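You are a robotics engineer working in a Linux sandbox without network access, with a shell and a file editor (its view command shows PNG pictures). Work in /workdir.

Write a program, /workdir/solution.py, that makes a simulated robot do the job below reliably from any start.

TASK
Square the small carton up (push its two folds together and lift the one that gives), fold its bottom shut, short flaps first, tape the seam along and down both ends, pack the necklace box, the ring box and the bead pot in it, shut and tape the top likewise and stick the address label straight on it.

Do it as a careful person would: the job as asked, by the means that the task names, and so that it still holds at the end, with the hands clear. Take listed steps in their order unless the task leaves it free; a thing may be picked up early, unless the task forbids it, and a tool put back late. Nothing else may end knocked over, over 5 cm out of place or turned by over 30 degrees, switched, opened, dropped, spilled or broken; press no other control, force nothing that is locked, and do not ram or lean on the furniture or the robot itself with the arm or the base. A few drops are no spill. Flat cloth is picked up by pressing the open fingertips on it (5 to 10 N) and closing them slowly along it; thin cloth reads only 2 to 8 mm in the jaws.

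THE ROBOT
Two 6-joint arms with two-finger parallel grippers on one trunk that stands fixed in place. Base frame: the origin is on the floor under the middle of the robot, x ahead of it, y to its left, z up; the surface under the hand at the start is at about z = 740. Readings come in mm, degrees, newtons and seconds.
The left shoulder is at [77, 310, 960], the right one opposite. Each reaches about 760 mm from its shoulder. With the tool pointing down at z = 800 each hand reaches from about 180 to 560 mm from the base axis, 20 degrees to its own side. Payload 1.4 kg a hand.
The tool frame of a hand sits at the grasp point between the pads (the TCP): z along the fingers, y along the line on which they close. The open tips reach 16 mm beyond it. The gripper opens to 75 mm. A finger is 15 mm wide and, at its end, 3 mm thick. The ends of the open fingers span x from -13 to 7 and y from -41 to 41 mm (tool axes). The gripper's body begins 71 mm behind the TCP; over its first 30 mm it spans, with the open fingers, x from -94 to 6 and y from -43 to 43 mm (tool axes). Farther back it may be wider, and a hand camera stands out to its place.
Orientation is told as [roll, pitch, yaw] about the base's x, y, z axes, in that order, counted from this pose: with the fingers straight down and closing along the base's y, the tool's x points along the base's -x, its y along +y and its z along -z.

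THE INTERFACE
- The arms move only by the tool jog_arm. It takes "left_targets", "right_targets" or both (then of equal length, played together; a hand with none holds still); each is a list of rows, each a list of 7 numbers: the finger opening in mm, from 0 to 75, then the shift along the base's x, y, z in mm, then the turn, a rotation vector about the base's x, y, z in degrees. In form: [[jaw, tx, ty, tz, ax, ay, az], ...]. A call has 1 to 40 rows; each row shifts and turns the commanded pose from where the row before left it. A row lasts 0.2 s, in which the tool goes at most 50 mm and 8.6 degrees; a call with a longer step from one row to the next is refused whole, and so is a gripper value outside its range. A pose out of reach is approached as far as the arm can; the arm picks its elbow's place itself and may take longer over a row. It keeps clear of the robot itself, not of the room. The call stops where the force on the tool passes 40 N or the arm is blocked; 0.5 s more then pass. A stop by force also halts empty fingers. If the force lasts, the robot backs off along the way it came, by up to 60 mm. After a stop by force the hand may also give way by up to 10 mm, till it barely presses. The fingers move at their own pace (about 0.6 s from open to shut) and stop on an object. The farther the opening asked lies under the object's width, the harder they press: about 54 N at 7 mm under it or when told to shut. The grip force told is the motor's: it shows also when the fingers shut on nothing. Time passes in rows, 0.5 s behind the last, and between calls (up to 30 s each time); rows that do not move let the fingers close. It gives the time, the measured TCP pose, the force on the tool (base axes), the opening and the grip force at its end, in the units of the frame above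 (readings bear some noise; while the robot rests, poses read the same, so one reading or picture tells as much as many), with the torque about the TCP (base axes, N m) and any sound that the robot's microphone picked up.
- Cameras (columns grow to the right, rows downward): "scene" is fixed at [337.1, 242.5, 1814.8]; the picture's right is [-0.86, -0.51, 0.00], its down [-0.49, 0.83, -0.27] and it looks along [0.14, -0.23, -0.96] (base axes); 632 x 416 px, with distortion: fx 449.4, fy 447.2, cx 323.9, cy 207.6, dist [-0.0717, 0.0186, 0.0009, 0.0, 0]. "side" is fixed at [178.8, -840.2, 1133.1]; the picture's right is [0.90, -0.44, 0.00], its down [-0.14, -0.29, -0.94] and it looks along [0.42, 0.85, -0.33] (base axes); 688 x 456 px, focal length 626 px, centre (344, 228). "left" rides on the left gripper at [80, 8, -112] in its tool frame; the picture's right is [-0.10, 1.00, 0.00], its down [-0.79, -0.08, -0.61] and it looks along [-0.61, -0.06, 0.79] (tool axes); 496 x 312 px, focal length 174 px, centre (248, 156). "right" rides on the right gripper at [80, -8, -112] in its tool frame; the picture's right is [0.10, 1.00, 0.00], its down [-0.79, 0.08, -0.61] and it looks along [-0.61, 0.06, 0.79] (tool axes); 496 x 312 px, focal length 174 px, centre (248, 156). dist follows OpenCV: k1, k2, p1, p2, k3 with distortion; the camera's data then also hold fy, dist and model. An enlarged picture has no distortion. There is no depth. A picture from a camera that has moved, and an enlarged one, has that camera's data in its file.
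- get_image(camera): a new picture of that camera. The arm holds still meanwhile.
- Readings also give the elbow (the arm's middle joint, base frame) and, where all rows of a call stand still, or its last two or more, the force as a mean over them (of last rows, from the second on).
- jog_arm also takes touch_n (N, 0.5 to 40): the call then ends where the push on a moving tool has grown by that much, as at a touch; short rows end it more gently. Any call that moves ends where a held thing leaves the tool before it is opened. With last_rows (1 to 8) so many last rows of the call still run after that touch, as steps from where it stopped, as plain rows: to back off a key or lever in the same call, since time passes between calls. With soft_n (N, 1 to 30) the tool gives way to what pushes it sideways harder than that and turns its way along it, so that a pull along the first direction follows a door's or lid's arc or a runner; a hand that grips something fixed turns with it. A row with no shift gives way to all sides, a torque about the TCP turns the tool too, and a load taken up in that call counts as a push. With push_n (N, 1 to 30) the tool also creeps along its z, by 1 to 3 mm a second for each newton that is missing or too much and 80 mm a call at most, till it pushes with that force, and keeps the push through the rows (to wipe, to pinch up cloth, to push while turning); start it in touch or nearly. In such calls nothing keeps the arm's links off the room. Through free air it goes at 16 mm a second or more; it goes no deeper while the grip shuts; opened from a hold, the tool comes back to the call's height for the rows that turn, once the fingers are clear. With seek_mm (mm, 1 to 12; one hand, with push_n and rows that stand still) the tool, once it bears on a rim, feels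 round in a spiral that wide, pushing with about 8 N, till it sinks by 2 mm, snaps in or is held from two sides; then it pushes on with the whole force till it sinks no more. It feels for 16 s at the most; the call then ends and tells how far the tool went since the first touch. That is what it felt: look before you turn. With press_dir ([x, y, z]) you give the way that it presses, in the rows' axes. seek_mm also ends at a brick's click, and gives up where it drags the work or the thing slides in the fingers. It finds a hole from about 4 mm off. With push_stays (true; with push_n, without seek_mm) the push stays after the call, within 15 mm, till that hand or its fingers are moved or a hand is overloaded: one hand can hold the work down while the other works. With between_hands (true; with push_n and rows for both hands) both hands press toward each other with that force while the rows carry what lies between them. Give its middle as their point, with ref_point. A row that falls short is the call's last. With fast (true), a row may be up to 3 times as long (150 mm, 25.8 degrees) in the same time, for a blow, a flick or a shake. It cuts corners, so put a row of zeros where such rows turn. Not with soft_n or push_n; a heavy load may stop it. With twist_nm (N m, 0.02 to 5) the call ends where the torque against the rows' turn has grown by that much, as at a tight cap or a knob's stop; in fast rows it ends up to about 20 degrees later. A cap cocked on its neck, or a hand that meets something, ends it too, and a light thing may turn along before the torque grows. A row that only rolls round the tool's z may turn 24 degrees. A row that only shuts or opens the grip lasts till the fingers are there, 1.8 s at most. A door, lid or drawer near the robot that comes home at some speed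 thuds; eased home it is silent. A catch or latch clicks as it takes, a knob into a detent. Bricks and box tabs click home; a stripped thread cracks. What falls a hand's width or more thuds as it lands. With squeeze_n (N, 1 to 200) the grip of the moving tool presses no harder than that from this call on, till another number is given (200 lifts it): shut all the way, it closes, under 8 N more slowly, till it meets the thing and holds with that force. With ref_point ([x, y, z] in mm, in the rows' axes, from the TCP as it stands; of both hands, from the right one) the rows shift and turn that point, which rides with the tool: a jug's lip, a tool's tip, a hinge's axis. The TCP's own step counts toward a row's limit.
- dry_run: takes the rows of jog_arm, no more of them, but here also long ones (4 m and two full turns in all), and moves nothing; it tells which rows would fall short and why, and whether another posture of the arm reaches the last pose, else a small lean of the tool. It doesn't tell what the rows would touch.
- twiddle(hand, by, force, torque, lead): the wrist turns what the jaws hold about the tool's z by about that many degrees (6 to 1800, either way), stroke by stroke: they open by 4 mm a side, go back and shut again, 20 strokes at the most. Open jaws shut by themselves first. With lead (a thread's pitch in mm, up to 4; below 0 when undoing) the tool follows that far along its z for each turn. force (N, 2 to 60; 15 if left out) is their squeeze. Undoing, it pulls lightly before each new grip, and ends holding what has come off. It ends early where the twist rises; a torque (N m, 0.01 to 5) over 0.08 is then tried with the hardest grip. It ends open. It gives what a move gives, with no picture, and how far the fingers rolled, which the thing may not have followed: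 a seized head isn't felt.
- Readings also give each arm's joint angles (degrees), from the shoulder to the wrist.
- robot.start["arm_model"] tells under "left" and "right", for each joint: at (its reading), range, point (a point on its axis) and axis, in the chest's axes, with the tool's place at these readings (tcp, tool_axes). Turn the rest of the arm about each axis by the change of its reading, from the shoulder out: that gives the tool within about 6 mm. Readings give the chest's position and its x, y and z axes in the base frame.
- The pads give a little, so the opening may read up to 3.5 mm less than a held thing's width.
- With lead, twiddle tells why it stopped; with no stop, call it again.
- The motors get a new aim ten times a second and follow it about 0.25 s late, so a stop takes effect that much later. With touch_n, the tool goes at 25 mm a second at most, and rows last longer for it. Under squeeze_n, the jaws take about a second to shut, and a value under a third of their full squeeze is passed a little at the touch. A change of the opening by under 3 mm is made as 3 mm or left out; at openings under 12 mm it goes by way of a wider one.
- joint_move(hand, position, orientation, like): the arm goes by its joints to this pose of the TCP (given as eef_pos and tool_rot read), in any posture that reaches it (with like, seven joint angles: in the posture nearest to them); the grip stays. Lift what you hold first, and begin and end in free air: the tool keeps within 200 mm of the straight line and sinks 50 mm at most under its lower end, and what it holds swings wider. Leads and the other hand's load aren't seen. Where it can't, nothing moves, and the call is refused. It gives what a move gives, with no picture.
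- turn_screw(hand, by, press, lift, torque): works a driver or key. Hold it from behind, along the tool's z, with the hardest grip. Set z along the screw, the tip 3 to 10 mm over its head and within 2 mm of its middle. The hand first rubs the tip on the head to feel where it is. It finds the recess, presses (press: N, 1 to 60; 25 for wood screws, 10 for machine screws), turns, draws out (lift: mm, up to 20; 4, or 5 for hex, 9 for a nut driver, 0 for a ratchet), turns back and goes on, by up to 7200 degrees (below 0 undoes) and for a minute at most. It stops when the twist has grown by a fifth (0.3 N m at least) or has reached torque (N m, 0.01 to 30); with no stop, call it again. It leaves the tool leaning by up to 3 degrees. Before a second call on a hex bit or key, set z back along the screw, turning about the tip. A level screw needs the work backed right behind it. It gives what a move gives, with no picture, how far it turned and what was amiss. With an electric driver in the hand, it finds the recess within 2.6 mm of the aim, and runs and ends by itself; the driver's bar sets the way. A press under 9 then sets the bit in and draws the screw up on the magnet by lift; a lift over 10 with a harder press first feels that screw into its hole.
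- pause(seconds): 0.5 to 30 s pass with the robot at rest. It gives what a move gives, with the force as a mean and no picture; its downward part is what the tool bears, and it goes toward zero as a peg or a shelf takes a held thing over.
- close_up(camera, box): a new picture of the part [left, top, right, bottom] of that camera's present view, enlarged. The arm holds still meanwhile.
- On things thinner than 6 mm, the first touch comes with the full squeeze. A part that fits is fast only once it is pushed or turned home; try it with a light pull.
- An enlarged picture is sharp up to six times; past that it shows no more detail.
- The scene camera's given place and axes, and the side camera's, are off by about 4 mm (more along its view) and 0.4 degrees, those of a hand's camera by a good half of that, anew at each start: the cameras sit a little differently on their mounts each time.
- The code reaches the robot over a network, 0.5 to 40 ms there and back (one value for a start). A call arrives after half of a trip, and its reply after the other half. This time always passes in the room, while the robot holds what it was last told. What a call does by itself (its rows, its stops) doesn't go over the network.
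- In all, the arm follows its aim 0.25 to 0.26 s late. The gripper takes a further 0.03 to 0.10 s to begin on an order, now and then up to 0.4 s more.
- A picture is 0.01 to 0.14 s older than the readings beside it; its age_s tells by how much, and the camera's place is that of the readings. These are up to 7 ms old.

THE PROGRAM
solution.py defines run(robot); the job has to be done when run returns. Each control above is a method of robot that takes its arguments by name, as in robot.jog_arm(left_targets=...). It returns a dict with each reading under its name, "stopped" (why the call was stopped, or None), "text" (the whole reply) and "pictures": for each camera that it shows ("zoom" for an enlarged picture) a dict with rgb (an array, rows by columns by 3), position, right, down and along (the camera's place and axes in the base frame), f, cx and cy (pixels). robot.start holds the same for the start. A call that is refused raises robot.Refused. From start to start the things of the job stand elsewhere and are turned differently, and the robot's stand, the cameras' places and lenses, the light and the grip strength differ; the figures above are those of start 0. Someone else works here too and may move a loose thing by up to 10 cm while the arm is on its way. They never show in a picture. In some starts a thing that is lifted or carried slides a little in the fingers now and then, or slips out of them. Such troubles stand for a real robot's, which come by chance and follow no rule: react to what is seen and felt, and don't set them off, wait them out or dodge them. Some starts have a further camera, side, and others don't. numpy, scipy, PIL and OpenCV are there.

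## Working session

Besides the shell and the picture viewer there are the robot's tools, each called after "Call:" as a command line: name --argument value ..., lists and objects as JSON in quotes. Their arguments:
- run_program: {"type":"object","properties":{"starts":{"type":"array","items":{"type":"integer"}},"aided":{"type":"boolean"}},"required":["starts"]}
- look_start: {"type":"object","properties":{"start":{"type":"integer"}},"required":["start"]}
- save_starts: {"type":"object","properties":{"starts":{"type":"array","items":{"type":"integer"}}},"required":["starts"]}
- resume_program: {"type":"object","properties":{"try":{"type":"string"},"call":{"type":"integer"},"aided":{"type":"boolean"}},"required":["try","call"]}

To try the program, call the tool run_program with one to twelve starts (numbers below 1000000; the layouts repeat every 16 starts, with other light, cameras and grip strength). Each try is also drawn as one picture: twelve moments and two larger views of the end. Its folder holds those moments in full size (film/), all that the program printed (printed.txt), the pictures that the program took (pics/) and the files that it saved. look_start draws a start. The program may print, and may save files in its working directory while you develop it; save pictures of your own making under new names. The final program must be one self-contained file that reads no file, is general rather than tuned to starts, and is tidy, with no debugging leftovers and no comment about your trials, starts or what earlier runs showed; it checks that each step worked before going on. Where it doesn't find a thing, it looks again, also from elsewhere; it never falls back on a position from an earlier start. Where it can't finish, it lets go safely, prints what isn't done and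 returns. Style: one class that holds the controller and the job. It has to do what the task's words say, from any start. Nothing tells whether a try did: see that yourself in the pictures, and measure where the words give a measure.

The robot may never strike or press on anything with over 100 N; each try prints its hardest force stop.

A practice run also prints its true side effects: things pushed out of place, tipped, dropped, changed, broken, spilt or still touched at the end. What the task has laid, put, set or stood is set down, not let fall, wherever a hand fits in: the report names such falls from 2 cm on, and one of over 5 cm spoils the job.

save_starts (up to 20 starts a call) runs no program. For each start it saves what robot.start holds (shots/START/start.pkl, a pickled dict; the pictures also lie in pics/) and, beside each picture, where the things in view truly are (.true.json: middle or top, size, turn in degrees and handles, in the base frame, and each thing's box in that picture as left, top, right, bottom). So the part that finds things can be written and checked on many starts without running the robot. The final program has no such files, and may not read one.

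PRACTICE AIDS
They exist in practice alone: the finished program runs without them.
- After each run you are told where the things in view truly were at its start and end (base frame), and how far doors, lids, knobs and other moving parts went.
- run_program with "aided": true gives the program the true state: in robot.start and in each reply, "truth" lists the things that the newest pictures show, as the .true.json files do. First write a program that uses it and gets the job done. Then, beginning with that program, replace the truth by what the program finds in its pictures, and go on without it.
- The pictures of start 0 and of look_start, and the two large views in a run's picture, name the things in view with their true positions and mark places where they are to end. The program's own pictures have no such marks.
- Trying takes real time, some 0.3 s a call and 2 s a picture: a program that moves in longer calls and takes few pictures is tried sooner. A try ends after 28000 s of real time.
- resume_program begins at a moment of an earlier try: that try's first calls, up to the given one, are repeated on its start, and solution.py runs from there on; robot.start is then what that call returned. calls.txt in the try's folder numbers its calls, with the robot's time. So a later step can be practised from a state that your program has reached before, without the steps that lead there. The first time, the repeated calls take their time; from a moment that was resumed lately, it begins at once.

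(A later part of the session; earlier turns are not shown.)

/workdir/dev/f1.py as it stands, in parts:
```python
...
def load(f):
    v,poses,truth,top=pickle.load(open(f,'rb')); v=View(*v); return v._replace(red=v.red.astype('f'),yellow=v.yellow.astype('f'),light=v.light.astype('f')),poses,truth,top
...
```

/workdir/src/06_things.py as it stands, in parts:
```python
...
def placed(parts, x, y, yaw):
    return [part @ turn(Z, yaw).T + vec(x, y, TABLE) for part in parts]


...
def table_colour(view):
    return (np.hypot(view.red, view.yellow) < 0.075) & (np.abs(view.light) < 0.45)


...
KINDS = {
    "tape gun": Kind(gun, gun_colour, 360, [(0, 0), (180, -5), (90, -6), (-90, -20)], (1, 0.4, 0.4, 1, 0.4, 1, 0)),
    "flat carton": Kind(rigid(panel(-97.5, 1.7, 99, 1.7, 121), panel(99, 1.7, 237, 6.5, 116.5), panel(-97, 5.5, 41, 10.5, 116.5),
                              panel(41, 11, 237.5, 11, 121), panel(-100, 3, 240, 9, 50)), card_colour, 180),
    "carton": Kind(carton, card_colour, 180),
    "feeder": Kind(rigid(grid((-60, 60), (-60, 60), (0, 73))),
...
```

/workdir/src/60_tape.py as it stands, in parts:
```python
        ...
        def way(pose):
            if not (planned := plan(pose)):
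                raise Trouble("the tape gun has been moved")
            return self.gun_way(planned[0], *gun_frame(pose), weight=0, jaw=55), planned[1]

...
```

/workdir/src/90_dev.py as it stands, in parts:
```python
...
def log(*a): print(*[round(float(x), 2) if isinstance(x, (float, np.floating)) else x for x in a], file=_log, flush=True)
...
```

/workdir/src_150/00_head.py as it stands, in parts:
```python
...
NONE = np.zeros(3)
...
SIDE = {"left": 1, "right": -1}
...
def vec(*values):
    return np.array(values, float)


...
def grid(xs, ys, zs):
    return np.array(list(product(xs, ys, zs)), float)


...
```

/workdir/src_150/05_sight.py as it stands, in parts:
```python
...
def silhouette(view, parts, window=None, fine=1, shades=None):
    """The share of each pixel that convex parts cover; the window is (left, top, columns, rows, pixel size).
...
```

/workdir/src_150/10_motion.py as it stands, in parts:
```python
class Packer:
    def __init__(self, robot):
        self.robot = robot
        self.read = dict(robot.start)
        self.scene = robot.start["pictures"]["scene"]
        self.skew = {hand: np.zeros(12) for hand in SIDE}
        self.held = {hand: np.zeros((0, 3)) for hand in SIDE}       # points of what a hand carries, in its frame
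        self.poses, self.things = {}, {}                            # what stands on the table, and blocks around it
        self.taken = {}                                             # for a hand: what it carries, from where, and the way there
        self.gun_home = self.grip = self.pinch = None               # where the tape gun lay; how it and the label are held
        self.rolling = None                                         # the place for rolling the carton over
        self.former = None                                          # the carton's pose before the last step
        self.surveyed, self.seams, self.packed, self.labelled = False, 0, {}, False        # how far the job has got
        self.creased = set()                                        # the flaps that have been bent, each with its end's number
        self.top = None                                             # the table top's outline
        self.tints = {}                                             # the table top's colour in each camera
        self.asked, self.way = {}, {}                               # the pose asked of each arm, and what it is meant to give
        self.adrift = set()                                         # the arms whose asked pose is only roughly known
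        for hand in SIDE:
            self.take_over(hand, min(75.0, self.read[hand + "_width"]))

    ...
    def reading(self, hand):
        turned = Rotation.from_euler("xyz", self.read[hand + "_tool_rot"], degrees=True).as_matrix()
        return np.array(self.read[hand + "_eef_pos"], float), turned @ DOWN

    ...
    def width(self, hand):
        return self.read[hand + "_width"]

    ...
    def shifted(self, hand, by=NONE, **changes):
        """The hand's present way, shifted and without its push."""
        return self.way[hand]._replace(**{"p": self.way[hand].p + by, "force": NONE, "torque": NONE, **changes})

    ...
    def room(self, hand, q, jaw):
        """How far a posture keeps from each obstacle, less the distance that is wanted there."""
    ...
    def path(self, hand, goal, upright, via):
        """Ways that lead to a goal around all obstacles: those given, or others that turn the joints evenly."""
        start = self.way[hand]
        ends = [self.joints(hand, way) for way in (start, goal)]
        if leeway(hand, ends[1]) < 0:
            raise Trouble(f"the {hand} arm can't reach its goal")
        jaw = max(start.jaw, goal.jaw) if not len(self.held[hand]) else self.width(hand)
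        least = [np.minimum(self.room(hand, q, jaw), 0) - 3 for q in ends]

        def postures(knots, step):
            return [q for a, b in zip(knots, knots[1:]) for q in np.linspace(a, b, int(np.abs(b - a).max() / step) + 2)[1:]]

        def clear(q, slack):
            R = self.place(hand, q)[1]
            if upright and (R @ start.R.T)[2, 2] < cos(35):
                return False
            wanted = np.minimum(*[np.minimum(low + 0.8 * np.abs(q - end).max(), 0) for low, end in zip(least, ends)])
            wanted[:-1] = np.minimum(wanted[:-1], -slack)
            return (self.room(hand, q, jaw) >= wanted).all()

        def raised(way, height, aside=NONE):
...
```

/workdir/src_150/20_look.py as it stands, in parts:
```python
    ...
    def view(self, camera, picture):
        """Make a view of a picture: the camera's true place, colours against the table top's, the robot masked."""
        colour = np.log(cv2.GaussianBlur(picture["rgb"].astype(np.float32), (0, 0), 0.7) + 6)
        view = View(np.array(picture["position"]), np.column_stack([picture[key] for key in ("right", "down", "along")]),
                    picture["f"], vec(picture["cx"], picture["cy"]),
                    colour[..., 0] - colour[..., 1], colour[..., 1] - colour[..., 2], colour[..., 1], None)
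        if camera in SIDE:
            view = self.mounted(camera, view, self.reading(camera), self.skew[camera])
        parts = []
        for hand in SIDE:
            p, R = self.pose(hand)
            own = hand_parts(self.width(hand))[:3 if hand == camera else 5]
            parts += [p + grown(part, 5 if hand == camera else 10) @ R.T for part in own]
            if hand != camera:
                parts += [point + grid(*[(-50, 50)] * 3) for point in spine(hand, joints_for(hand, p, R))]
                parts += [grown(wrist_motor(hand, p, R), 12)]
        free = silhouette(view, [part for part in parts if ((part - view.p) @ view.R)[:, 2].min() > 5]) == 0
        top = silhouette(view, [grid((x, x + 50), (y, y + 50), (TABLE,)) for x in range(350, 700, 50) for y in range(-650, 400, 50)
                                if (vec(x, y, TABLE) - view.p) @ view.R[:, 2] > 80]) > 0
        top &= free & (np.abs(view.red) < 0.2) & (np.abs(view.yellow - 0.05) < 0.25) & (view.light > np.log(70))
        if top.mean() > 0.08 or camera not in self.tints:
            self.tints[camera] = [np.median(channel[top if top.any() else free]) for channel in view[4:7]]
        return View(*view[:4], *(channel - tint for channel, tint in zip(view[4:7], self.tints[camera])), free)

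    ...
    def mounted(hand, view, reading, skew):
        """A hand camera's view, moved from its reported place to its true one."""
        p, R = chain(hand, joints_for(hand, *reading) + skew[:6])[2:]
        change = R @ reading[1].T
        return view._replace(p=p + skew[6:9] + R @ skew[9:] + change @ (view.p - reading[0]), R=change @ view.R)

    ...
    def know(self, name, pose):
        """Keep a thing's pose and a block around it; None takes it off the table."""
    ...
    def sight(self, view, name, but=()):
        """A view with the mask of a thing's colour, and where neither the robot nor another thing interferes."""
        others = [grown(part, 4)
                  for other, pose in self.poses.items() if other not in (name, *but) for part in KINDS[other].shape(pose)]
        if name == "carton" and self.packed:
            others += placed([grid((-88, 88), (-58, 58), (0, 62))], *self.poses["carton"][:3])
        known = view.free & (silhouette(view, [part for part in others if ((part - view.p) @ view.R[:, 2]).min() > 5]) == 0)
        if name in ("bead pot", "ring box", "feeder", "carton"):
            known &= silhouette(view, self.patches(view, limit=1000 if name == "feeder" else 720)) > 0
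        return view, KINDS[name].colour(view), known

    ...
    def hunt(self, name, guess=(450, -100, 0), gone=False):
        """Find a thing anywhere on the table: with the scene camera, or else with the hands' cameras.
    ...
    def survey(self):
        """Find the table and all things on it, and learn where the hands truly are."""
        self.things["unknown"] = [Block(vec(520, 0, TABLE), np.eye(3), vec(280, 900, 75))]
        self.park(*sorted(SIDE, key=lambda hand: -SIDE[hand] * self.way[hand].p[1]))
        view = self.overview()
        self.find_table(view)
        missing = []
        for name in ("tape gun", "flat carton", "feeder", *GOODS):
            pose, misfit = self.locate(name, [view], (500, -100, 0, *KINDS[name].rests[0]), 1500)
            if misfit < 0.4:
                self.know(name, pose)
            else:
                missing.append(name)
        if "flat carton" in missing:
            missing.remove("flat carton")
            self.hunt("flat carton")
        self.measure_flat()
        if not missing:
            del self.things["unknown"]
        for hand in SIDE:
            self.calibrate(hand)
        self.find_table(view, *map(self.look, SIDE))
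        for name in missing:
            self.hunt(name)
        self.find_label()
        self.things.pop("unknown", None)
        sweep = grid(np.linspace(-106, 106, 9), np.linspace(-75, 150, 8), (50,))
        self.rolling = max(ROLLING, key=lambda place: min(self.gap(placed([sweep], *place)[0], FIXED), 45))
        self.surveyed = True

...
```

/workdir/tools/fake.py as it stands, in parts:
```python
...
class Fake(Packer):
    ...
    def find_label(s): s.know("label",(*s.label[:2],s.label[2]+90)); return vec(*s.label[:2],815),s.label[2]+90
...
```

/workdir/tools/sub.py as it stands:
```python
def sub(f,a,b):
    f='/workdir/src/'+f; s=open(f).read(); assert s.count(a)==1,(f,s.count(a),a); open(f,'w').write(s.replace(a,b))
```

```bash
cd /workdir; cat src/70_label.py src/80_job.py src/90_dev.py; cat tools/fake.py tools/replay.py; cat dev/r.py dev/a.py dev/go.py
```

```text
    # ---------------------------------------------------------------- the label
    # It is pinched by its overhanging end; a pinch is how far the hand swings off its length, and the camera's side.

    @staticmethod
    def label_way(point, yaw, pinch, pitch, jaw=0.0):
        """The way that holds the label at a point, heading for yaw and sloping down along its length."""
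        swing, side = pinch
        return touch(point, turn(level(yaw + 90), pitch) @ axes(level(yaw + swing), side * level(yaw + swing + 90)), jaw)

    def find_label(self):
        """Measure the label on its feeder; it heads away from its overhanging end."""
        feeder = self.poses["feeder"]
        point = vec(*feeder[:2], LABEL_HEIGHT)
        for look in (partial(self.overview, point, 330), partial(self.look_at, "left", point, 230)):
            pose, misfit = self.locate("label", [look()], feeder, 130, but=("feeder",))
            if misfit < 0.2:
                self.know("label", pose)
                return vec(*pose[:2], LABEL_HEIGHT), nearest(pose[2], heading(feeder - pose), 180)
        raise Trouble("the label isn't seen on its feeder")

    def label_plan(self, middle, yaw):
        """The ways that pinch the label, its pinch and how much room these and the sticking on leave."""
        def ways(pinch, pitch):
            forward = level(yaw + pinch[0])
            R = turn(np.cross(Z, forward), pitch) @ self.label_way(NONE, yaw, pinch, 0).R
            point = middle - level(yaw) * 31 - level(yaw + 90) * 10 * sin(pinch[0])
            return [touch(point + offset, R, jaw) for offset, jaw in
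                    ((Z * 25 - forward * 45, 36), (-forward * 34, 36), (NONE, 36), (Z * 15 - level(yaw) * 8, 0), (Z * 70 - level(yaw) * 20, 0))]

        def room(pinch, pitch):
            lying = [self.label_way(self.label_spot(-33) + Z * up, self.poses["carton"][2], pinch, 25) for up in (5, 60)]
            return min(self.ease("left", ways(pinch, pitch), self.others("feeder", "label")), self.ease("left", lying, FIXED),
                       self.gap(self.hand_points("left", *ways(pinch, pitch)[2][:3]), ["feeder"]) + 5)

        options = product(product(range(-70, -9, 10), (1, -1)), (20, 30, 40))
        pinch, pitch = max(options, key=lambda option: min(room(*option), 8) - 0.03 * abs(option[0][0]) - 0.06 * option[1])
        return ways(pinch, pitch), pinch, room(pinch, pitch)

    def label_spot(self, along):
        """A point on the middle line of the label's place, which is on the far long flap."""
        _, seam, across = self.frame()
        return self.rim() + seam * along + across * 35

    def take_label(self):
        """Pinch the label and peel it off its feeder."""
        ways, self.pinch, room = self.label_plan(*self.find_label())
        if room < 7.5 and not self.stands_at(self.rolling):
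            self.slide(self.rolling)
            self.review()
            ways, self.pinch, room = self.label_plan(*self.find_label())
        if room < 2:
            raise Trouble("the label can't be reached")
        self.travel("left", ways[0])
        self.know("label", None)
        miss = self.settle("left", ways[1])
        ways = [way._replace(p=way.p + miss) for way in ways[2:]]
        self.go("left", ways[0], speed=50, rest=1)
        self.go("left", ways[0]._replace(jaw=0), rest=4)
        flat = self.label_way(NONE, 0, self.pinch, 0)
        self.held["left"] = (grid((-15, 30, 78), (-32, 32), (-10, 0)) - flat.p) @ flat.R
        self.go("left", ways[1:], speed=35, rest=1)

    def stick_label(self):
        """Lay the label on the carton, along its seam, and press it on with the right hand."""
        if not len(self.held["left"]):
            self.take_label()
        yaw, across = self.poses["carton"][2], self.frame()[2]
        miss, askew = NONE, 0.0

        def hanging(pose):          # the label from the fingertips on
            return [vec(*pose[:2], self.tip("left")[2]) + grid((0, 76), (-30, 30), (0,)) @ turn(Y, 32).T @ turn(Z, pose[2]).T]

        def lay(along, up, jaw=0.0):
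            return self.label_way(self.label_spot(along) - miss + Z * up, yaw - askew, self.pinch, 25, jaw)

        def press(along, aside, up=0.0, force=0.0):
            return touch(self.label_spot(along) + across * aside + Z * up, grasp_axes(-across, -22), 30, -Z * force)

        def dab(*spots):
            for spot in spots:
                self.go("right", [self.shifted("right", Z * 12), press(*spot, 12), press(*spot, 3)], speed=80)
                self.go("right", press(*spot, 0, 7), speed=40, rest=3)

        self.travel("left", lay(-20, 75))
        view = self.overview(self.label_spot(0) + Z * 50, 380)
        pose, _, misfit = fit([self.sight(view, "label", ("feeder", "carton"))], hanging, (*self.tip("left")[:2], yaw), (8, 8, 5))
        if misfit > 0.3:
            self.let_go("left", 30)
            raise Trouble("the label isn't in the hand")
        self.confirm(view)
        miss, askew = (vec(*pose[:2], 0) - self.tip("left")) * vec(1, 1, 0), pose[2] - yaw; self.trace_label('fit', miss, askew, misfit)
        miss = miss - self.settle("left", lay(-20, 55))
        self.go("left", [lay(-20, 40), lay(-27, 25), lay(-33, 6)], speed=30, rest=1)
        self.travel("right", press(24, 0, 50))
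        dab((24, 0))
        self.go("left", lay(-33, 12, 12), speed=30, rest=2)
        self.held["left"] = np.zeros((0, 3))
        self.go("left", [lay(-58, 14, 12), lay(-90, 40, 12)], speed=25); self.trace_label('away')
        self.park("left")
        dab(*product((8, 24), (-15, 15)), *product((-8, -24), (15, -15)))
        self.go("right", self.shifted("right", Z * 60))
        self.park("right")
        self.measure()
        self.labelled = self.label_stuck()
        if not self.labelled:
            raise Trouble("the label isn't seen to lie straight on the carton")

    def label_stuck(self):
        middle, yaw = self.label_spot(0), self.poses["carton"][2]
        sight = self.sight(self.overview(middle, 330), "label", ("feeder", "carton"))
        pose, _, misfit = fit([sight], lambda pose: [part + Z * (middle[2] - LABEL_HEIGHT) for part in KINDS["label"].shape(pose)],
                              (*middle[:2], yaw), (12, 12, 6)); log('label', pose - (*middle[:2], yaw), misfit); self.trace_label('end')
        return misfit < 0.2 and abs(pose[2] - yaw) < 6

    # ---------------------------------------------------------------- the job

    def stands_at(self, place):
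        off = self.poses["carton"][:3] - place
        share = 1.5 if any(place is folding for folding in FOLDING) else 1
        return norm(off[:2]) < 13 * share and abs(off[2]) < 5 * share

    def next_step(self):
        """What the state of the work asks for next, and the method that does it; None when all is done."""
        if not self.surveyed:
            return "find all things", self.survey
        for name in (*GOODS, "tape gun"):
            if name not in self.poses and name not in self.packed:
                return f"find the {name}", partial(self.recover, name)
        if self.poses["tape gun"][3]:
            return "turn the fallen tape gun back", partial(self.move_gun, self.ready_place)
        if self.seams < 2 and not self.gun_ready(self.poses["tape gun"]):
            return "lay the tape gun ready", partial(self.move_gun, self.ready_place)
        if "carton" not in self.poses:
            return "square the carton up", self.square_up
        (tilt, skewed, lower), flaps = self.poses["carton"][[3, 4, 9]].round(), self.unfolded()
        end, folding = ("top", FOLDING[1]) if self.seams else ("bottom", FOLDING[0])
        waiting = [name for name in GOODS if name not in self.packed]
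        if not lower and self.in_the_way(WORK):
            return "put the goods aside", partial(self.clear_away, WORK)
        if tilt and skewed > 28:
            return "square the carton up", self.reopen
        if tilt or not (self.seams or len(flaps) < 4 or self.stands_at(folding)):
            return f"stand the carton with its {end} up", self.stand
        if self.seams == 2:
            off = self.poses["tape gun"] - self.gun_home
            if not self.labelled:
                return "stick the label on", self.stick_label
            if norm(off[:2]) > 25 or abs(nearest(off[2], 0)) > 15:
                return "put the tape gun back", partial(self.move_gun, lambda home: home)
            return None
        if self.seams and not lower:
            place, what, action = self.rolling, "roll the carton over", self.roll_over
        elif self.seams and waiting:
            place, what, action = folding, f"pack the {waiting[0]}", partial(self.pack, waiting[0])
        elif flaps:
            fold = self.fold_short if flaps[0] in SIDE else self.fold_long
            place, what, action = folding, f"fold the {end}'s {flaps[0]} flap", partial(fold, flaps[0])
        else:
            place, what, action = TAPING, f"tape the {end}", self.tape
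        return (what, action) if self.stands_at(place) else (f"slide the carton to where it can {what}", partial(self.slide, place))

    def review(self):
        """Park the hands and look where the loose things are now."""
        self.park(*sorted(SIDE, key=lambda hand: -self.way[hand].p[2]))
        if "carton" in self.poses:
            self.measure()
        view = self.overview()
        for name in (*GOODS, "tape gun"):
            for within in (0, 150) if name in self.poses else ():
                pose, misfit = self.locate(name, [view], self.poses[name], within, turns=None if name in GOODS else 45)
                if misfit < 0.35:
                    if norm((pose - self.poses[name])[:2]) > 8:
                        self.know(name, pose); log('moved', name, pose, misfit)
                    break

    def back_off(self):
        """After a failure: draw the hands back from what they touch, and put down what they still carry."""
        for hand in SIDE:
            self.go(hand, self.shifted(hand), rest=8)
            if self.strayed(hand):
                self.go(hand, self.shifted(hand, self.pose(hand)[0] - self.way[hand].p), speed=80)
            if not len(self.held[hand]) or hand in self.taken and self.width(hand) < 12:
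                self.let_go(hand, min(max(self.way[hand].jaw, self.width(hand) + 20), 75))
            for step in [-self.way[hand].R[:, 2] * 50] * (hand not in self.taken) + [Z * 30] * 7:
                way = self.shifted(hand, step)
                if self.gap(self.hand_points(hand, *self.way[hand][:3]), self.things) < 15 and self.ease(hand, [way]) > 2:
                    self.go(hand, way, speed=80)
        for hand, (name, pose, way) in list(self.taken.items()):
            if name == "tape gun":
                self.lay_gun(pose)
            else:
                self.set_down(hand, name, pose, way)

    def attempt(self, action):
        """Do something; gives whether it went without trouble."""
        try:
            action()
            return True
        except (Trouble, self.robot.Refused) as trouble:
            print(f"trouble: {trouble}")
            return False

    def insist(self, action, remedy=lambda: None):
        """Try something up to three times, with a remedy after each failure; gives whether it worked."""
        for _ in range(3):
            if self.attempt(action):
                return True
            self.attempt(remedy)
        return False

    def work(self):
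        """Do step after step and look at the result of each; one that fails is begun anew, up to four times."""
        tries, failures = Counter(), Counter()
        while step := self.next_step():
            what, action = step
            tries[what] += 1
            if tries[what] > 10 or failures[what] > 4:
                break
            self.former = self.poses.get("carton")
            if not self.attempt(action):
                failures[what] += 1
                self.insist(self.back_off)
            if self.surveyed and not self.insist(self.review, self.back_off):
                break
        self.attempt(partial(self.park, *SIDE))
        print(f"Not done: {what}, and all that follows it." if step else "The carton is packed, taped and labelled.")


# ======================================================================== development only
import os, pickle, json, warnings, time, traceback
warnings.simplefilter('ignore')
np.set_printoptions(precision=1, suppress=True, linewidth=200)
_log = open('log.txt', 'w')
def log(*a): print(*[round(float(x), 2) if isinstance(x, (float, np.floating)) else x for x in a], file=_log, flush=True)
class _P(pickle.Pickler):
    def persistent_id(self, o):
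        if isinstance(o, type) and globals().get(o.__name__) is o and o.__module__ == Packer.__module__: return o.__name__
class _U(pickle.Unpickler):
    def persistent_load(self, n): return globals()[n]
VERBOSE = [False]; STOP = [None]; TRACE = [None]
class Halt(Exception): pass
class Dev(Packer):
    def __init__(self, robot):
        self.n = 0; self.truth = {}; self.cams = dict(robot.start.get('pictures') or {}); self.offset = None; self.misfit = 0
        if 'scene' not in self.cams: robot.start['pictures'] = {'scene': None}
        super().__init__(robot); self.note(robot.start)
    def note(self, r):
        for t in r.get('truth') or []: self.truth[t['name']] = dict(t, n=self.n)
    def call(self, name, **kw):
        self.n += 1; r = super().call(name, **kw); self.note(r)
        if name == 'get_image': self.cams[kw['camera']] = r['pictures'][kw['camera']]
        if name == 'jog_arm':
            for l in r['text'].split('\n'):
                if l and not l.startswith(('time_s', 'left_', 'right_', 'chest', 'truth', 'stops so far')) and 'joints allow' not in l: log(f'   !#{self.n}', l[:230])
        return r
    def move(self, left=None, right=None, **kw):
        for h, ws in (('left', left), ('right', right)):
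            for w in ([] if ws is None else [ws] if isinstance(ws, Way) else ws):
                q = self.joints(h, w); sl = leeway(h, q)
                if sl < 0.5: log(f'   IK#{self.n+1}', h, w.p, q, round(sl, 1))
        try: return super().move(left, right, **kw)
        finally:
            if VERBOSE[0]: self.show(hands=[h for h, w in (('left', left), ('right', right)) if w is not None])
            names = [f.name for f in traceback.extract_stack()]
            if TRACE[0] in names and not {'travel', *TRACE[1:]} & set(names): self.trace(f'#{self.n}')
    def show(self, tag='', hands=SIDE):
        for h in hands:
            p, R = self.pose(h); w = self.way[h]
            log(f"#{self.n} {tag} {h[0]} tip={self.tip(h)} err={p+R@TIP-w.p-w.R@TIP} dr={np.linalg.norm(turn_vector(R@w.R.T)):.1f} F={-np.array(self.read[h+'_ft_force'])} want={w.force} w={self.read[h+'_width']} q={joints_for(h,*self.reading(h)).round()}")
    def pic(self, cam): return self.call('get_image', camera=cam)['pictures'][cam]
    def peek(self, cam, P, size):
        if cam not in self.cams: self.pic(cam)
        c = self.cams[cam]; d = P - c['position']; z = d @ c['along']; u = c['cx'] + c['f'] * (d @ c['right']) / z; v = c['cy'] + c['f'] * (d @ c['down']) / z
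        k = c['f'] * size / 2 / z; H, W = c['rgb'].shape[:2]
        return self.call('close_up', camera=cam, box=[int(max(0, u - k * W / H)), int(max(0, v - k)), int(min(W, u + k * W / H)), int(min(H, v + k))])['pictures']['zoom']
    def ang(self):
        T = self.truth; g = lambda n: T.get('small carton ' + n, {}).get('now'); r = lambda e: ' '.join(str(None if g(x + e) is None else round(g(x + e))) for x in ('left', 'right', 'front', 'back'))
        return f"wall {g('left wall')} bot {r(' bottom flap')} top {r(' top flap')}"
    def save(self, name, **kw):
        _P(open(f'/workdir/ck/{name}.pkl', 'wb')).dump(({k: v for k, v in self.__dict__.items() if k not in ('robot', 'last') and not callable(v)}, kw))
    def restore(self, name):
        d, kw = _U(open(f'/workdir/ck/{name}.pkl', 'rb')).load(); self.__dict__.update(d); g = self.poses.get('tape gun')
        if g is not None and len(g) == 3: self.know('tape gun', (*g, 0, 0))
        if self.gun_home is not None and len(self.gun_home) == 3: self.gun_home = vec(*self.gun_home, 0, 0)
        return kw
    def true_frame(self):
        T = {k[13:]: np.array(t['centre']) for k, t in self.truth.items() if k.startswith('small carton') and 'centre' in t and t['n'] == self.n}
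        P = {k[13:]: np.array(t['pivot']) for k, t in self.truth.items() if k.endswith('flap') and t['n'] == self.n}
        M = {'': (0, 0, -71.7), 'back wall': (0, 0, 71.7), 'left wall': (-101.7, 0, 0), 'right wall': (101.7, 0, 0)}
        a = [M[k] for k in M if k in T]; b = [T[k] for k in M if k in T]
        for k, p in P.items():
            s, e, _ = k.split(); m = M['' if s == 'front' else s + ' wall']; a.append((m[0], (47 if s in ('left', 'right') else 50.5) * (1 if e == 'top' else -1), m[2])); b.append(p)
        assert len(a) > 3
        a, b = np.array(a, float), np.array(b, float); R = Rotation.align_vectors(b - b.mean(0), a - a.mean(0))[0].as_matrix()
        return b.mean(0) - R @ a.mean(0), R[:, 0], R[:, 1]
    def measure_flat(self):
        super().measure_flat(); t = self.truth.get('small carton'); p = self.poses['flat carton']
        if t and self.offset is None: self.offset = (vec(*t['centre'][:2], 0), p - vec(*t['centre'][:2], nearest(t['yaw'], p[2], 180)))
    def true(self, name):
        t = self.truth[name]; o, d = self.offset
        return o + turn(Z, d[2]) @ (vec(*t['centre']) - o) + vec(*d[:2], 0), t.get('yaw', 0) + d[2]
    def overview(self, *a):
        v = super().overview(*a); self.last = v; return v
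    def look(self, cam):
        v = super().look(cam); self.last = v; return v
    def trace(self, tag, *a):
        self.peek('side' if 'side' in self.cams else 'scene', self.things.get('carton', self.things.get('flat carton'))[0].p + Z * 20, 400)
        log(tag, self.ang(), *[self.tip(h) for h in SIDE], [(round(norm(self.asked[h][0]-self.reading(h)[0])), round(norm(vec(*self.read[h+'_ft_force'])))) for h in SIDE], *[np.array(x) for x in a])
    def take(self, hand, name, pose):
        super().take(hand, name, pose); log(f'      t#{self.n} took', name, self.read[hand + '_width'], self.read[hand + '_grip_force'])
    def trace_label(self, tag, *a):
        if 'address label' not in self.truth: return
        t = self.truth['address label']; p, yaw = self.true('address label'); o, ex, f = self.frame()
        if t['n'] == self.n: log(f'#{self.n}', tag, (p - self.rim()) @ np.column_stack([ex, f, Z]), nearest(yaw + 90 - self.poses['carton'][2], 0, 180), t['tilt'], t['foot_top_z'], *a)
    def note_tape(self, tag, r):
        F = -vec(*self.read['right_ft_force']) - 4.7 * Z; _, ex, f = self.frame()
        log(f'      t#{self.n}', tag, r, 'F', vec(F @ ex, F @ f, F[2]))
    def measure(self):
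        try: super().measure()
        finally:
            try:
                p, ex, up = self.true_frame(); o, d = self.offset; T = turn(Z, d[2]); t = vec(*(o + T @ (p - o) + vec(*d[:2], 0))[:2], nearest(heading(T @ ex), -60, 180))
            except Exception: t = ''
            log(f'   m#{self.n} {self.misfit:.2f}', self.poses.get('carton', vec()).round().astype(int), t, self.ang())
            v = self.last; pickle.dump((tuple(v._replace(red=v.red.astype(np.float16), yellow=v.yellow.astype(np.float16), light=v.light.astype(np.float16))), dict(self.poses), dict(self.truth), self.top), open(f'v{self.n:03d}.pkl', 'wb'))
    def next_step(self):
        s = super().next_step(); self.save(f'{os.path.basename(os.getcwd())[:3]}_{start_no()}_{self.n}')
        log(f"STEP #{self.n} {self.read['time_s']:.0f}s", s and s[0])
        if s and STOP[0] and STOP[0] in s[0]: raise Halt()
        return s
    def attempt(self, action):
        def logged():
            try: action()
            except (Trouble, self.robot.Refused) as e:
                log(f'TROUBLE #{self.n}', e, [f'{f.name}:{f.lineno}' for f in traceback.extract_tb(e.__traceback__)][1:])
                if STOP[0] == 'trouble': raise Halt()
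                raise
        return super().attempt(logged)
def start_no(): return os.getcwd().split('start')[-1]
def run(robot):
    c = Dev(robot); t = time.process_time()
    try: main(c, start_no())
    except Halt: pass
    except Exception as e: log(*[f'{f.name}:{f.lineno}' for f in traceback.extract_tb(e.__traceback__)], repr(e)[:300]); print('FAILED', repr(e)[:150])
    log('END cpu', time.process_time() - t)
exec(open('/workdir/tools/env.py').read())
import traceback, pickle, json, time
log=lambda *a:print(*a) if 'via' in str(a[0]) else None
class FakeRobot:
    class Refused(Exception): pass
    def __init__(s,n):
        s.start=pickle.load(open(f'/workdir/shots/{n}/start.pkl','rb')); s.r={k:v for k,v in s.start.items() if k!='pictures'}; s.n=0; s.rows=0
    def jog_arm(s,left_targets=None,right_targets=None,**kw):
        s.n+=1
        for h,rows in (('left',left_targets),('right',right_targets)):
            if rows is None: continue
            assert 1<=len(rows)<=40
            p=np.array(s.r[h+'_eef_pos'],float); R=Rotation.from_euler('xyz',s.r[h+'_tool_rot'],degrees=True).as_matrix()
            for r in rows:
                assert norm(vec(*r[1:4]))<=50 and norm(vec(*r[4:]))<=8.6 and 0<=r[0]<=75,r
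                p=p+r[1:4]; R=turn(r[4:])@R
            s.r[h+'_eef_pos']=p; s.r[h+'_tool_rot']=Rotation.from_matrix(R).as_euler('xyz',degrees=True); s.r[h+'_width']=max(rows[-1][0],getattr(s,'thick',0))
        s.rows+=len(left_targets or right_targets)
        return dict(s.r,text='',stopped=None)
class Fake(Packer):
    def __init__(s,n):
        super().__init__(FakeRobot(n)); d=json.load(open(f'/workdir/shots/{n}/pics/000_scene.true.json')); s.T={t['name']:t for t in (d if isinstance(d,list) else d['things'])}
        for cam in ('side','left','right'):
            try: d=json.load(open(f'/workdir/shots/{n}/pics/000_{cam}.true.json'))
            except Exception: continue
            for t in (d if isinstance(d,list) else d['things']): s.T.setdefault(t['name'],t)
        s.top=np.array([[250,-800],[1000,-800],[1000,560],[250,560]],np.float32)
        P=lambda k:(*s.T[k]['centre'][:2],s.T[k]['yaw'])
        for k,name in (('red tape gun','tape gun'),('small carton','flat carton'),*[(g,g) for g in GOODS]):
            if k in s.T: s.know(name,(*P(k),*KINDS[name].rests[0]))
            elif name=='tape gun': s.know(name,(520,-520,5,0,0))
            elif name=='flat carton': s.know(name,{8:(475,-180,-90),11:(419,-271,-63)}.get(n%16,(450,-150,-90)))
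            else: pass
        x,y,yaw=P('address label'); s.label=(x,y,yaw); s.know('feeder',(*(vec(x,y,0)-38*level(yaw-90))[:2],yaw)); s.gun_home=s.poses.get('tape gun'); s.least=99
    def trace(s,*a): pass
    def anchor(s,h): s.adrift.discard(h)
    def reading(s,h): return s.command(h,s.way[h]._replace(force=NONE,torque=NONE)) if h in s.way else super().reading(h)
    trace_label=note_tape=confirm=follow_gun=trace
    def survey(s):
        s.find_label(); s.surveyed=True; sweep=grid(np.linspace(-106,106,9),np.linspace(-75,150,8),(50,)); s.rolling=max(ROLLING,key=lambda place:min(s.gap(placed([sweep],*place)[0],FIXED),45))
    def measure(s):
        if 'flat carton' in s.poses: s.know('flat carton',None)
    def packed_in(s,name): s.packed[name]=NONE; return True
    def find_label(s): s.know("label",(*s.label[:2],s.label[2]+90)); return vec(*s.label[:2],815),s.label[2]+90
    def label_stuck(s): return True
    def sight(s,*a): pass
    def next_step(s):
        r=super().next_step()
        if r: s.robot.thick=22 if 'tape' in r[0] and 'slide' not in r[0] else 0 if 'pack' in r[0] or 'square' in r[0] else 2; s.steps=getattr(s,'steps',[])+[r[0]]
        return r
    def look(s,c): return View(*[0]*8)
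    def overview(s,*a): return View(*[0]*8)
    def locate(s,name,views,guess,*a,**k): return vec(*guess),0.05
    def measure_flat(s): pass
    def hunt(s,*a,**k): pass
    def tip(s,h,at=TIP):
        p=super().tip(h,at)
        if at is NIB:
            l=s.tip('left'); return l+unit(p-l)*(337 if p[2]<800 else 320)
        return p
    def pick(s,hand,name,plan):
        s.robot.thick=21 if name=='tape gun' else size_of(name,s.poses[name])[1]-1; r=super().pick(hand,name,plan); s.robot.thick=22*(name=='tape gun'); return r
    def move(s,left=None,right=None,**kw):
        for h,ws in (('left',left),('right',right)):
            for w in ([] if ws is None else [ws] if isinstance(ws,Way) else ws):
                q=s.joints(h,w); sl=leeway(h,q); s.least=min(s.least,sl)
                fn=[f.name for f in traceback.extract_stack()]
                if 'travel' in fn: continue
                name=[n for n in fn if n not in ('move','go','settle','dab','run','let_go')][-1]+('T' if s.seams else '')+h[0]
                d=s.__dict__.setdefault('stat',{}).setdefault(name,[99,99,'',0,0,0]); c1,c0=s.command(h,w),s.command(h,w._replace(force=NONE,torque=NONE)); d[4]=max(d[4],round(norm(turn_vector(c1[1]@c0[1].T)))); d[5]=np.maximum(d[5],np.abs(joints_for(h,*c1)-joints_for(h,*c0)).round()); d[3]=max(d[3],round(norm(s.command(h,w)[0]-s.command(h,w._replace(force=NONE,torque=NONE))[0])))
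                d[0]=min(d[0],round(sl))
                pts=s.hand_points(h,*w[:3]); skip={'lift_gun':['tape gun'],'lay_gun':['tape gun'],'take_label':['label','feeder']}.get(name[:-1].rstrip('T'),[])
                for t in s.things:
                    if t in FIXED and t not in skip or t in GOODS and name[:4] not in ('pick','set_'):
                        g=s.gap(pts,[t])
                        if g<d[1]: d[1]=round(g); d[2]=t
        return super().move(left,right,**kw)
class _U(pickle.Unpickler):
    def persistent_load(self, n): return globals()[n]
def restored(name,n=2):
    c=Fake(n); d,kw=_U(open(f'/workdir/ck/{name}.pkl','rb')).load(); c.__dict__.update(d); c.robot.r=dict(c.read); return c

fit=lambda s,sh,g,sp:(vec(*g),0,0)
sample=lambda v,i,p:np.tile(vec(0,0,1,1,1,0,0),(len(p),1))
exec(open('/workdir/tools/fake.py').read().split('class Fake(')[0])
import glob, os
class _U(pickle.Unpickler):
    def persistent_load(self, n): return globals()[n]
_S=pickle.load(open('/workdir/shots/0/start.pkl','rb'))
def _mount(h):
    c=Packer(FakeRobot(0)); p,R=c.reading(h); pic=_S['pictures'][h]
    return R.T@(np.array(pic['position'])-p), R.T@np.column_stack([pic[k] for k in ('right','down','along')])
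MOUNT={h:_mount(h) for h in SIDE}
def picture(f):
    d=json.load(open(f[:-4]+'.json')); d['rgb']=cv2.imread(f)[...,::-1]; return d
def state(ck):
    c=Packer(FakeRobot(0)); d,kw=_U(open(f'/workdir/ck/{ck}.pkl','rb')).load(); c.__dict__.update(d); return c
def view_of(c,f,jaw=75):
    d=picture(f); cam=f[:-4].split('_')[-1]
    if cam in SIDE:
        m,M=MOUNT[cam]; R=np.column_stack([d[k] for k in ('right','down','along')])@M.T; u,_,v=np.linalg.svd(R); R=u@v
        c.read[cam+'_eef_pos']=np.array(d['position'])-R@m; c.read[cam+'_tool_rot']=Rotation.from_matrix(R@DOWN).as_euler('xyz',degrees=True); c.read[cam+'_width']=jaw
    return c.view(cam if cam in SIDE else 'scene',d),d['rgb']
def numbered(run):
    """call number -> picture file"""
    calls=[int(l.split()[0]) for l in open(f'/workdir/runs/{run}/calls.txt') if l.split()[3] in ('get_image','close_up')]
    fs=[f for f in sorted(glob.glob(f'/workdir/runs/{run}/pics/*.png')) if not os.path.basename(f).startswith('000')]
    assert len(calls)==len(fs),(len(calls),len(fs))
    return dict(zip(calls,fs))
def cks(run): return sorted(int(f.split('_')[-1][:-4]) for f in glob.glob(f"/workdir/ck/{run.replace('start','')}_*.pkl"))
def before(run,n): return state(f"{run.replace('start','')}_{max(k for k in cks(run) if k<n)}")
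def draw(rgb,view,parts,col=(255,255,0),k=1):
    out=rgb
    for part in parts: cv2.polylines(out,[cv2.convexHull(np.round((project(view,part)*k-0.5)*16).astype(np.int32))],True,col,1,cv2.LINE_AA,4)
    return out
def show(sight):
    v,m,kn=sight; return (np.dstack([m*kn,m*kn,m*kn+0.4*~kn])*255).clip(0,255).astype(np.uint8)
import sys; sys.path.insert(0,'/workdir/tools')
from mont import mont
_state=state
def state(ck):
    c=_state(ck); g=c.poses.get('tape gun')
    if g is not None and len(g)==3: c.know('tape gun',(*g,0,0))
    if c.gun_home is not None and len(c.gun_home)==3: c.gun_home=vec(*c.gun_home,0,0)
    return c
def main(c,n):
    c.restore(CK[n]); c.__dict__.setdefault("creased",set()); c.adrift=set(ADRIFT); c.work()
ADRIFT=[]
CK={'92':'153_92_349'}
STOP[0]='roll the'
def main(c,n):
    c.work()
```

```bash
cd /workdir; cat tools/env.py; cat dev/q8b.py; python3 -c "
import pickle,numpy as np
np.set_printoptions(precision=1,suppress=True,linewidth=200)
S=pickle.load(open('skews.pkl','rb'))
print(len(S))
for h in ('left','right'):
    A=np.array([s[h] for k,s in S]); print(h,'mean',A.mean(0),'\n sd',A.std(0))
M=np.array([(s['left'][6:9]+s['right'][6:9])/2 for k,s in S]);D=np.array([(s['left'][6:9]-s['right'][6:9])/2 for k,s in S])
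print(M.mean(0),M.std(0),M.min(0),M.max(0)); print(D.mean(0),D.std(0))
"
```

```text
import glob
src=''.join(open(f).read() for f in sorted(glob.glob('/workdir/src/[0-8]*.py')))
exec(src)
np.set_printoptions(precision=1, suppress=True, linewidth=170)
exec(open('/workdir/tools/fake.py').read())
import sys
for n in map(int,sys.argv[1:]):
    t=time.time(); c=Fake(n); g=c.poses['tape gun']; 
    c.know('tape gun',{5:(444,-408,5,0,0),1:(548,-613,5,0,0),14:(449,-613,5,0,0)}.get(n,g)); c.gun_home=None
    print('== layout',n,c.poses['tape gun']); c.work(); print(c.steps[-3:],len(c.steps),c.robot.n,round(c.least,1),round(time.time()-t)); print({k:v for k,v in c.stat.items() if v[0]<6 or v[1]<15})
37
left mean [-0.3 -0.1  0.4 -0.1  0.5 -0.4 -2.8 -1.4 -0.9  0.6 -0.3 -0.3] 
 sd [ 0.4  0.2  0.3  1.7  1.5  1.9 11.1  6.9  1.9  2.4  1.5  2.3]
right mean [ 0.1 -0.2  0.3  0.5 -0.2 -0.7  2.7 -2.7  0.8  1.5  0.4 -0.4] 
 sd [ 0.5  0.2  0.4  2.2  1.7  1.8 13.1  5.4  2.2  2.5  1.6  1.9]
[-0. -2. -0.] [9.9 5.5 1.5] [-22.2 -12.8  -3. ] [20.  11.6  2.2]
[-2.8  0.6 -0.9] [7.  2.8 1.4]
```

```bash
cd /workdir; cp -r src src_156; cat > /tmp/e1.py <<'EOF'
exec(open('/workdir/tools/sub.py').read())
# frame
sub('06_things.py','''        self.skew = {hand: np.zeros(12) for hand in SIDE}
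''','''        self.scene_error = NONE                                     # how far the scene camera is taken to be off its given place
        self.skew = {hand: np.zeros(12) for hand in SIDE}
''')
sub('20_look.py','''            view = self.mounted(camera, view, self.reading(camera), self.skew[camera])
        parts = []''','''            view = self.mounted(camera, view, self.reading(camera), self.skew[camera])
        else:
            view = view._replace(p=view.p + self.scene_error)
        parts = []''')
sub('20_look.py','''        for name in missing:
            self.hunt(name)
        self.find_label()''','''        self.centre_frame()
        for name in missing:
            self.hunt(name)
        self.find_label()''')
sub('20_look.py','''    def measure_flat(self):''','''    def centre_frame(self):
        """What both arms seem to stand off their places is the scene camera's error: shift the frame by that."""
        by = -np.mean([skew[6:9] for skew in self.skew.values()], axis=0) * vec(1, 1, 0)
        self.scene_error = self.scene_error + by
        self.top += by[:2].astype(np.float32)
        for hand in SIDE:
            self.skew[hand][6:9] += by
            self.way[hand] = self.shifted(hand, by)
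        for name, pose in list(self.poses.items()):
            self.know(name, (*pose[:2] + by[:2], *pose[2:]))

    def measure_flat(self):''')
# path
sub('10_motion.py','''        jaw = max(start.jaw, goal.jaw) if not len(self.held[hand]) else self.width(hand)
        least = [np.minimum(self.room(hand, q, jaw), 0) - 3 for q in ends]
''','''        jaws = [self.width(hand)] * 2 if len(self.held[hand]) else [max(start.jaw, goal.jaw), goal.jaw]
        least = [np.minimum(self.room(hand, q, jaw), 0) - 3 for q, jaw in zip(ends, jaws)]
''')
sub('10_motion.py','''            wanted = np.minimum(*[np.minimum(low + 0.8 * np.abs(q - end).max(), 0) for low, end in zip(least, ends)])
            wanted[:-1] = np.minimum(wanted[:-1], -slack)
            return (self.room(hand, q, jaw) >= wanted).all()
''','''            away = [np.abs(q - end).max() for end in ends]
            wanted = np.minimum(*[np.minimum(low + 0.8 * angle, 0) for low, angle in zip(least, away)])
            wanted[:-1] = np.minimum(wanted[:-1], -slack)
            return (self.room(hand, q, jaws[np.argmin(away)]) >= wanted).all()
''')
# sight
sub('20_look.py','''        if name == "carton" and self.packed:
            others += placed([grid((-88, 88), (-58, 58), (0, 62))], *self.poses["carton"][:3])
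        known = view.free & (silhouette(view, [part for part in others if ((part - view.p) @ view.R[:, 2]).min() > 5]) == 0)
''','''        mask = KINDS[name].colour(view)
        known = view.free & (silhouette(view, [part for part in others if ((part - view.p) @ view.R[:, 2]).min() > 5]) == 0)
        if name == "carton" and self.packed:
            inside = silhouette(view, placed([grid((-88, 88), (-58, 58), (0, 62))], *self.poses["carton"][:3]))
            mask, known = np.maximum(mask, inside), known & ~((inside > 0) & table_colour(view))
''')
sub('20_look.py','''        return view, KINDS[name].colour(view), known''','''        return view, mask, known''')
sub('90_dev.py','''    def true(self, name):''','''    def centre_frame(self):
        super().centre_frame(); log('frame', self.scene_error)
        if self.offset: self.offset = (self.offset[0], self.offset[1] + self.scene_error)
    def true(self, name):''')
EOF
python3 /tmp/e1.py; cat tools/sub.py; grep -n "self.scene\b" src/*.py | cut -c1-170
```

```text
def sub(f,a,b):
    f='/workdir/src/'+f; s=open(f).read(); assert s.count(a)==1,(f,s.count(a),a); open(f,'w').write(s.replace(a,b))
src/10_motion.py:5:        self.scene = robot.start["pictures"]["scene"]
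src/20_look.py:39:        whole = self.scene["rgb"].shape[1::-1]
src/20_look.py:42:            local = (point - self.scene["position"]) @ np.column_stack([self.scene[key] for key in ("right", "down", "along")])
src/20_look.py:43:            middle = local[:2] / local[2] * self.scene["f"] + (self.scene["cx"], self.scene["cy"])
src/20_look.py:44:            half = np.minimum(vec(whole[0] / whole[1], 1) * self.scene["f"] * size / 2 / local[2], box[2:] / 2)Traceback (most recent call last):
  File "/tmp/e1.py", line 3, in <module>
    sub('06_things.py','''        self.skew = {hand: np.zeros(12) for hand in SIDE}
    ~~~^^^^^^^^^^^^^^^^^^^^^^^^^^^^^^^^^^^^^^^^^^^^^^^^^^^^^^^^^^^^^^^^^^^^^^^^^^^^
    ''','''        self.scene_error = NONE                                     # how far the scene camera is taken to be off its given place
    ^^^^^^^^^^^^^^^^^^^^^^^^^^^^^^^^^^^^^^^^^^^^^^^^^^^^^^^^^^^^^^^^^^^^^^^^^^^^^^^^^^^^^^^^^^^^^^^^^^^^^^^^^^^^^^^^^^^^^^^^^^^^^^^^^^^^^^^^
            self.skew = {hand: np.zeros(12) for hand in SIDE}
            ^^^^^^^^^^^^^^^^^^^^^^^^^^^^^^^^^^^^^^^^^^^^^^^^^
    ''')
    ^^^^
  File "<string>", line 2, in sub
AssertionError: ('/workdir/src/06_things.py', 0, '        self.skew = {hand: np.zeros(12) for hand in SIDE}\n')
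```

```bash
cd /workdir; sed -i "s/sub('06_things.py','''        self.skew/sub('10_motion.py','''        self.skew/" /tmp/e1.py; cat >> /tmp/e1.py <<'EOF'
sub('20_look.py','''            local = (point - self.scene["position"]) @ np.column_stack([self.scene[key] for key in ("right", "down", "along")])''',
'''            local = np.array([self.scene[key] for key in ("right", "down", "along")]) @ (point - self.scene["position"] - self.scene_error)''')
EOF
python3 /tmp/e1.py; diff -r src_156 src | grep -c '^[<>]'; ls runs/153_start97/ runs/153_start101; cat runs/153_start97/log.txt | grep -v 't#' | tail -20 | cut -c1-200
```

```text
37
runs/153_start101:
calls.txt
film
film.png
log.txt
pics
printed.txt
solution.py
v090.pkl
v101.pkl
v111.pkl
v122.pkl
v132.pkl
v151.pkl
v165.pkl
v176.pkl
v261.pkl
v269.pkl
v280.pkl
v291.pkl
v303.pkl
v341.pkl
v360.pkl
v366.pkl
v387.pkl
v424.pkl
v434.pkl
v444.pkl
v452.pkl
v460.pkl
v468.pkl
v476.pkl
v484.pkl

runs/153_start97/:
calls.txt
film
film.png
log.txt
pics
printed.txt
solution.py
v135.pkl
v146.pkl
v156.pkl
v166.pkl
v185.pkl
v199.pkl
v210.pkl
v298.pkl
v306.pkl
v317.pkl
v328.pkl
v339.pkl
v407.pkl
v413.pkl
v454.pkl
v492.pkl
v529.pkl
v539.pkl
v549.pkl
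v568.pkl
v582.pkl
v593.pkl
v598.pkl
v603.pkl
bend (30, 5, 0.15) 2.7 [ 0.6 -0.5  0.6] [-0.4  0.9  0.2]
bend (45, 5) 2.7 [-0.6 -1.6  0.5] [-0.6  1.1  0.2]
bend (84, 4.5) 2.5 [-0.7 -1.9 -0.9] [-0.2  0.7 -0.4]
   m#568 0.06 [ 479 -192  -57    0   -1   85   85    0   38   90]  wall None bot None None None None top None None None None
STEP #569 1112s fold the top's near flap
confirm 0
bend (30, 5, 0.15) 2.7 [-0.6 -0.5  0.4] [ 0.7 -1.1  0. ]
bend (45, 5) 2.7 [ 0.6 -0.2 -0.4] [ 0.9 -1.4  0.2]
bend (84, 4.5) 2.7 [-0.3 -0.9 -1.1] [ 0.5 -1.  -0. ]
   m#582 0.05 [ 481 -192  -58    0   -1   85   85   38   38   90]  wall None bot None None None None top None None None None
STEP #583 1139s slide the carton to where it can tape the top
axle 1 8.47
confirm 0
   m#593 1.00 [ 442 -104  -37    0   -1   85   85   38   38   90]  wall None bot None None None None top None None None None
TROUBLE #593 the carton isn't seen in any state that it should be in ['review:2002', 'measure:2153', 'measure:1328']
   m#598 1.00 [ 442 -104  -37    0   -1   85   85   38   38   90]  wall None bot None None None None top None None None None
TROUBLE #598 the carton isn't seen in any state that it should be in ['review:2002', 'measure:2153', 'measure:1328']
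   m#603 1.00 [ 442 -104  -37    0   -1   85   85   38   38   90]  wall None bot None None None None top None None None None
TROUBLE #603 the carton isn't seen in any state that it should be in ['review:2002', 'measure:2153', 'measure:1328']
END cpu 107.14
```

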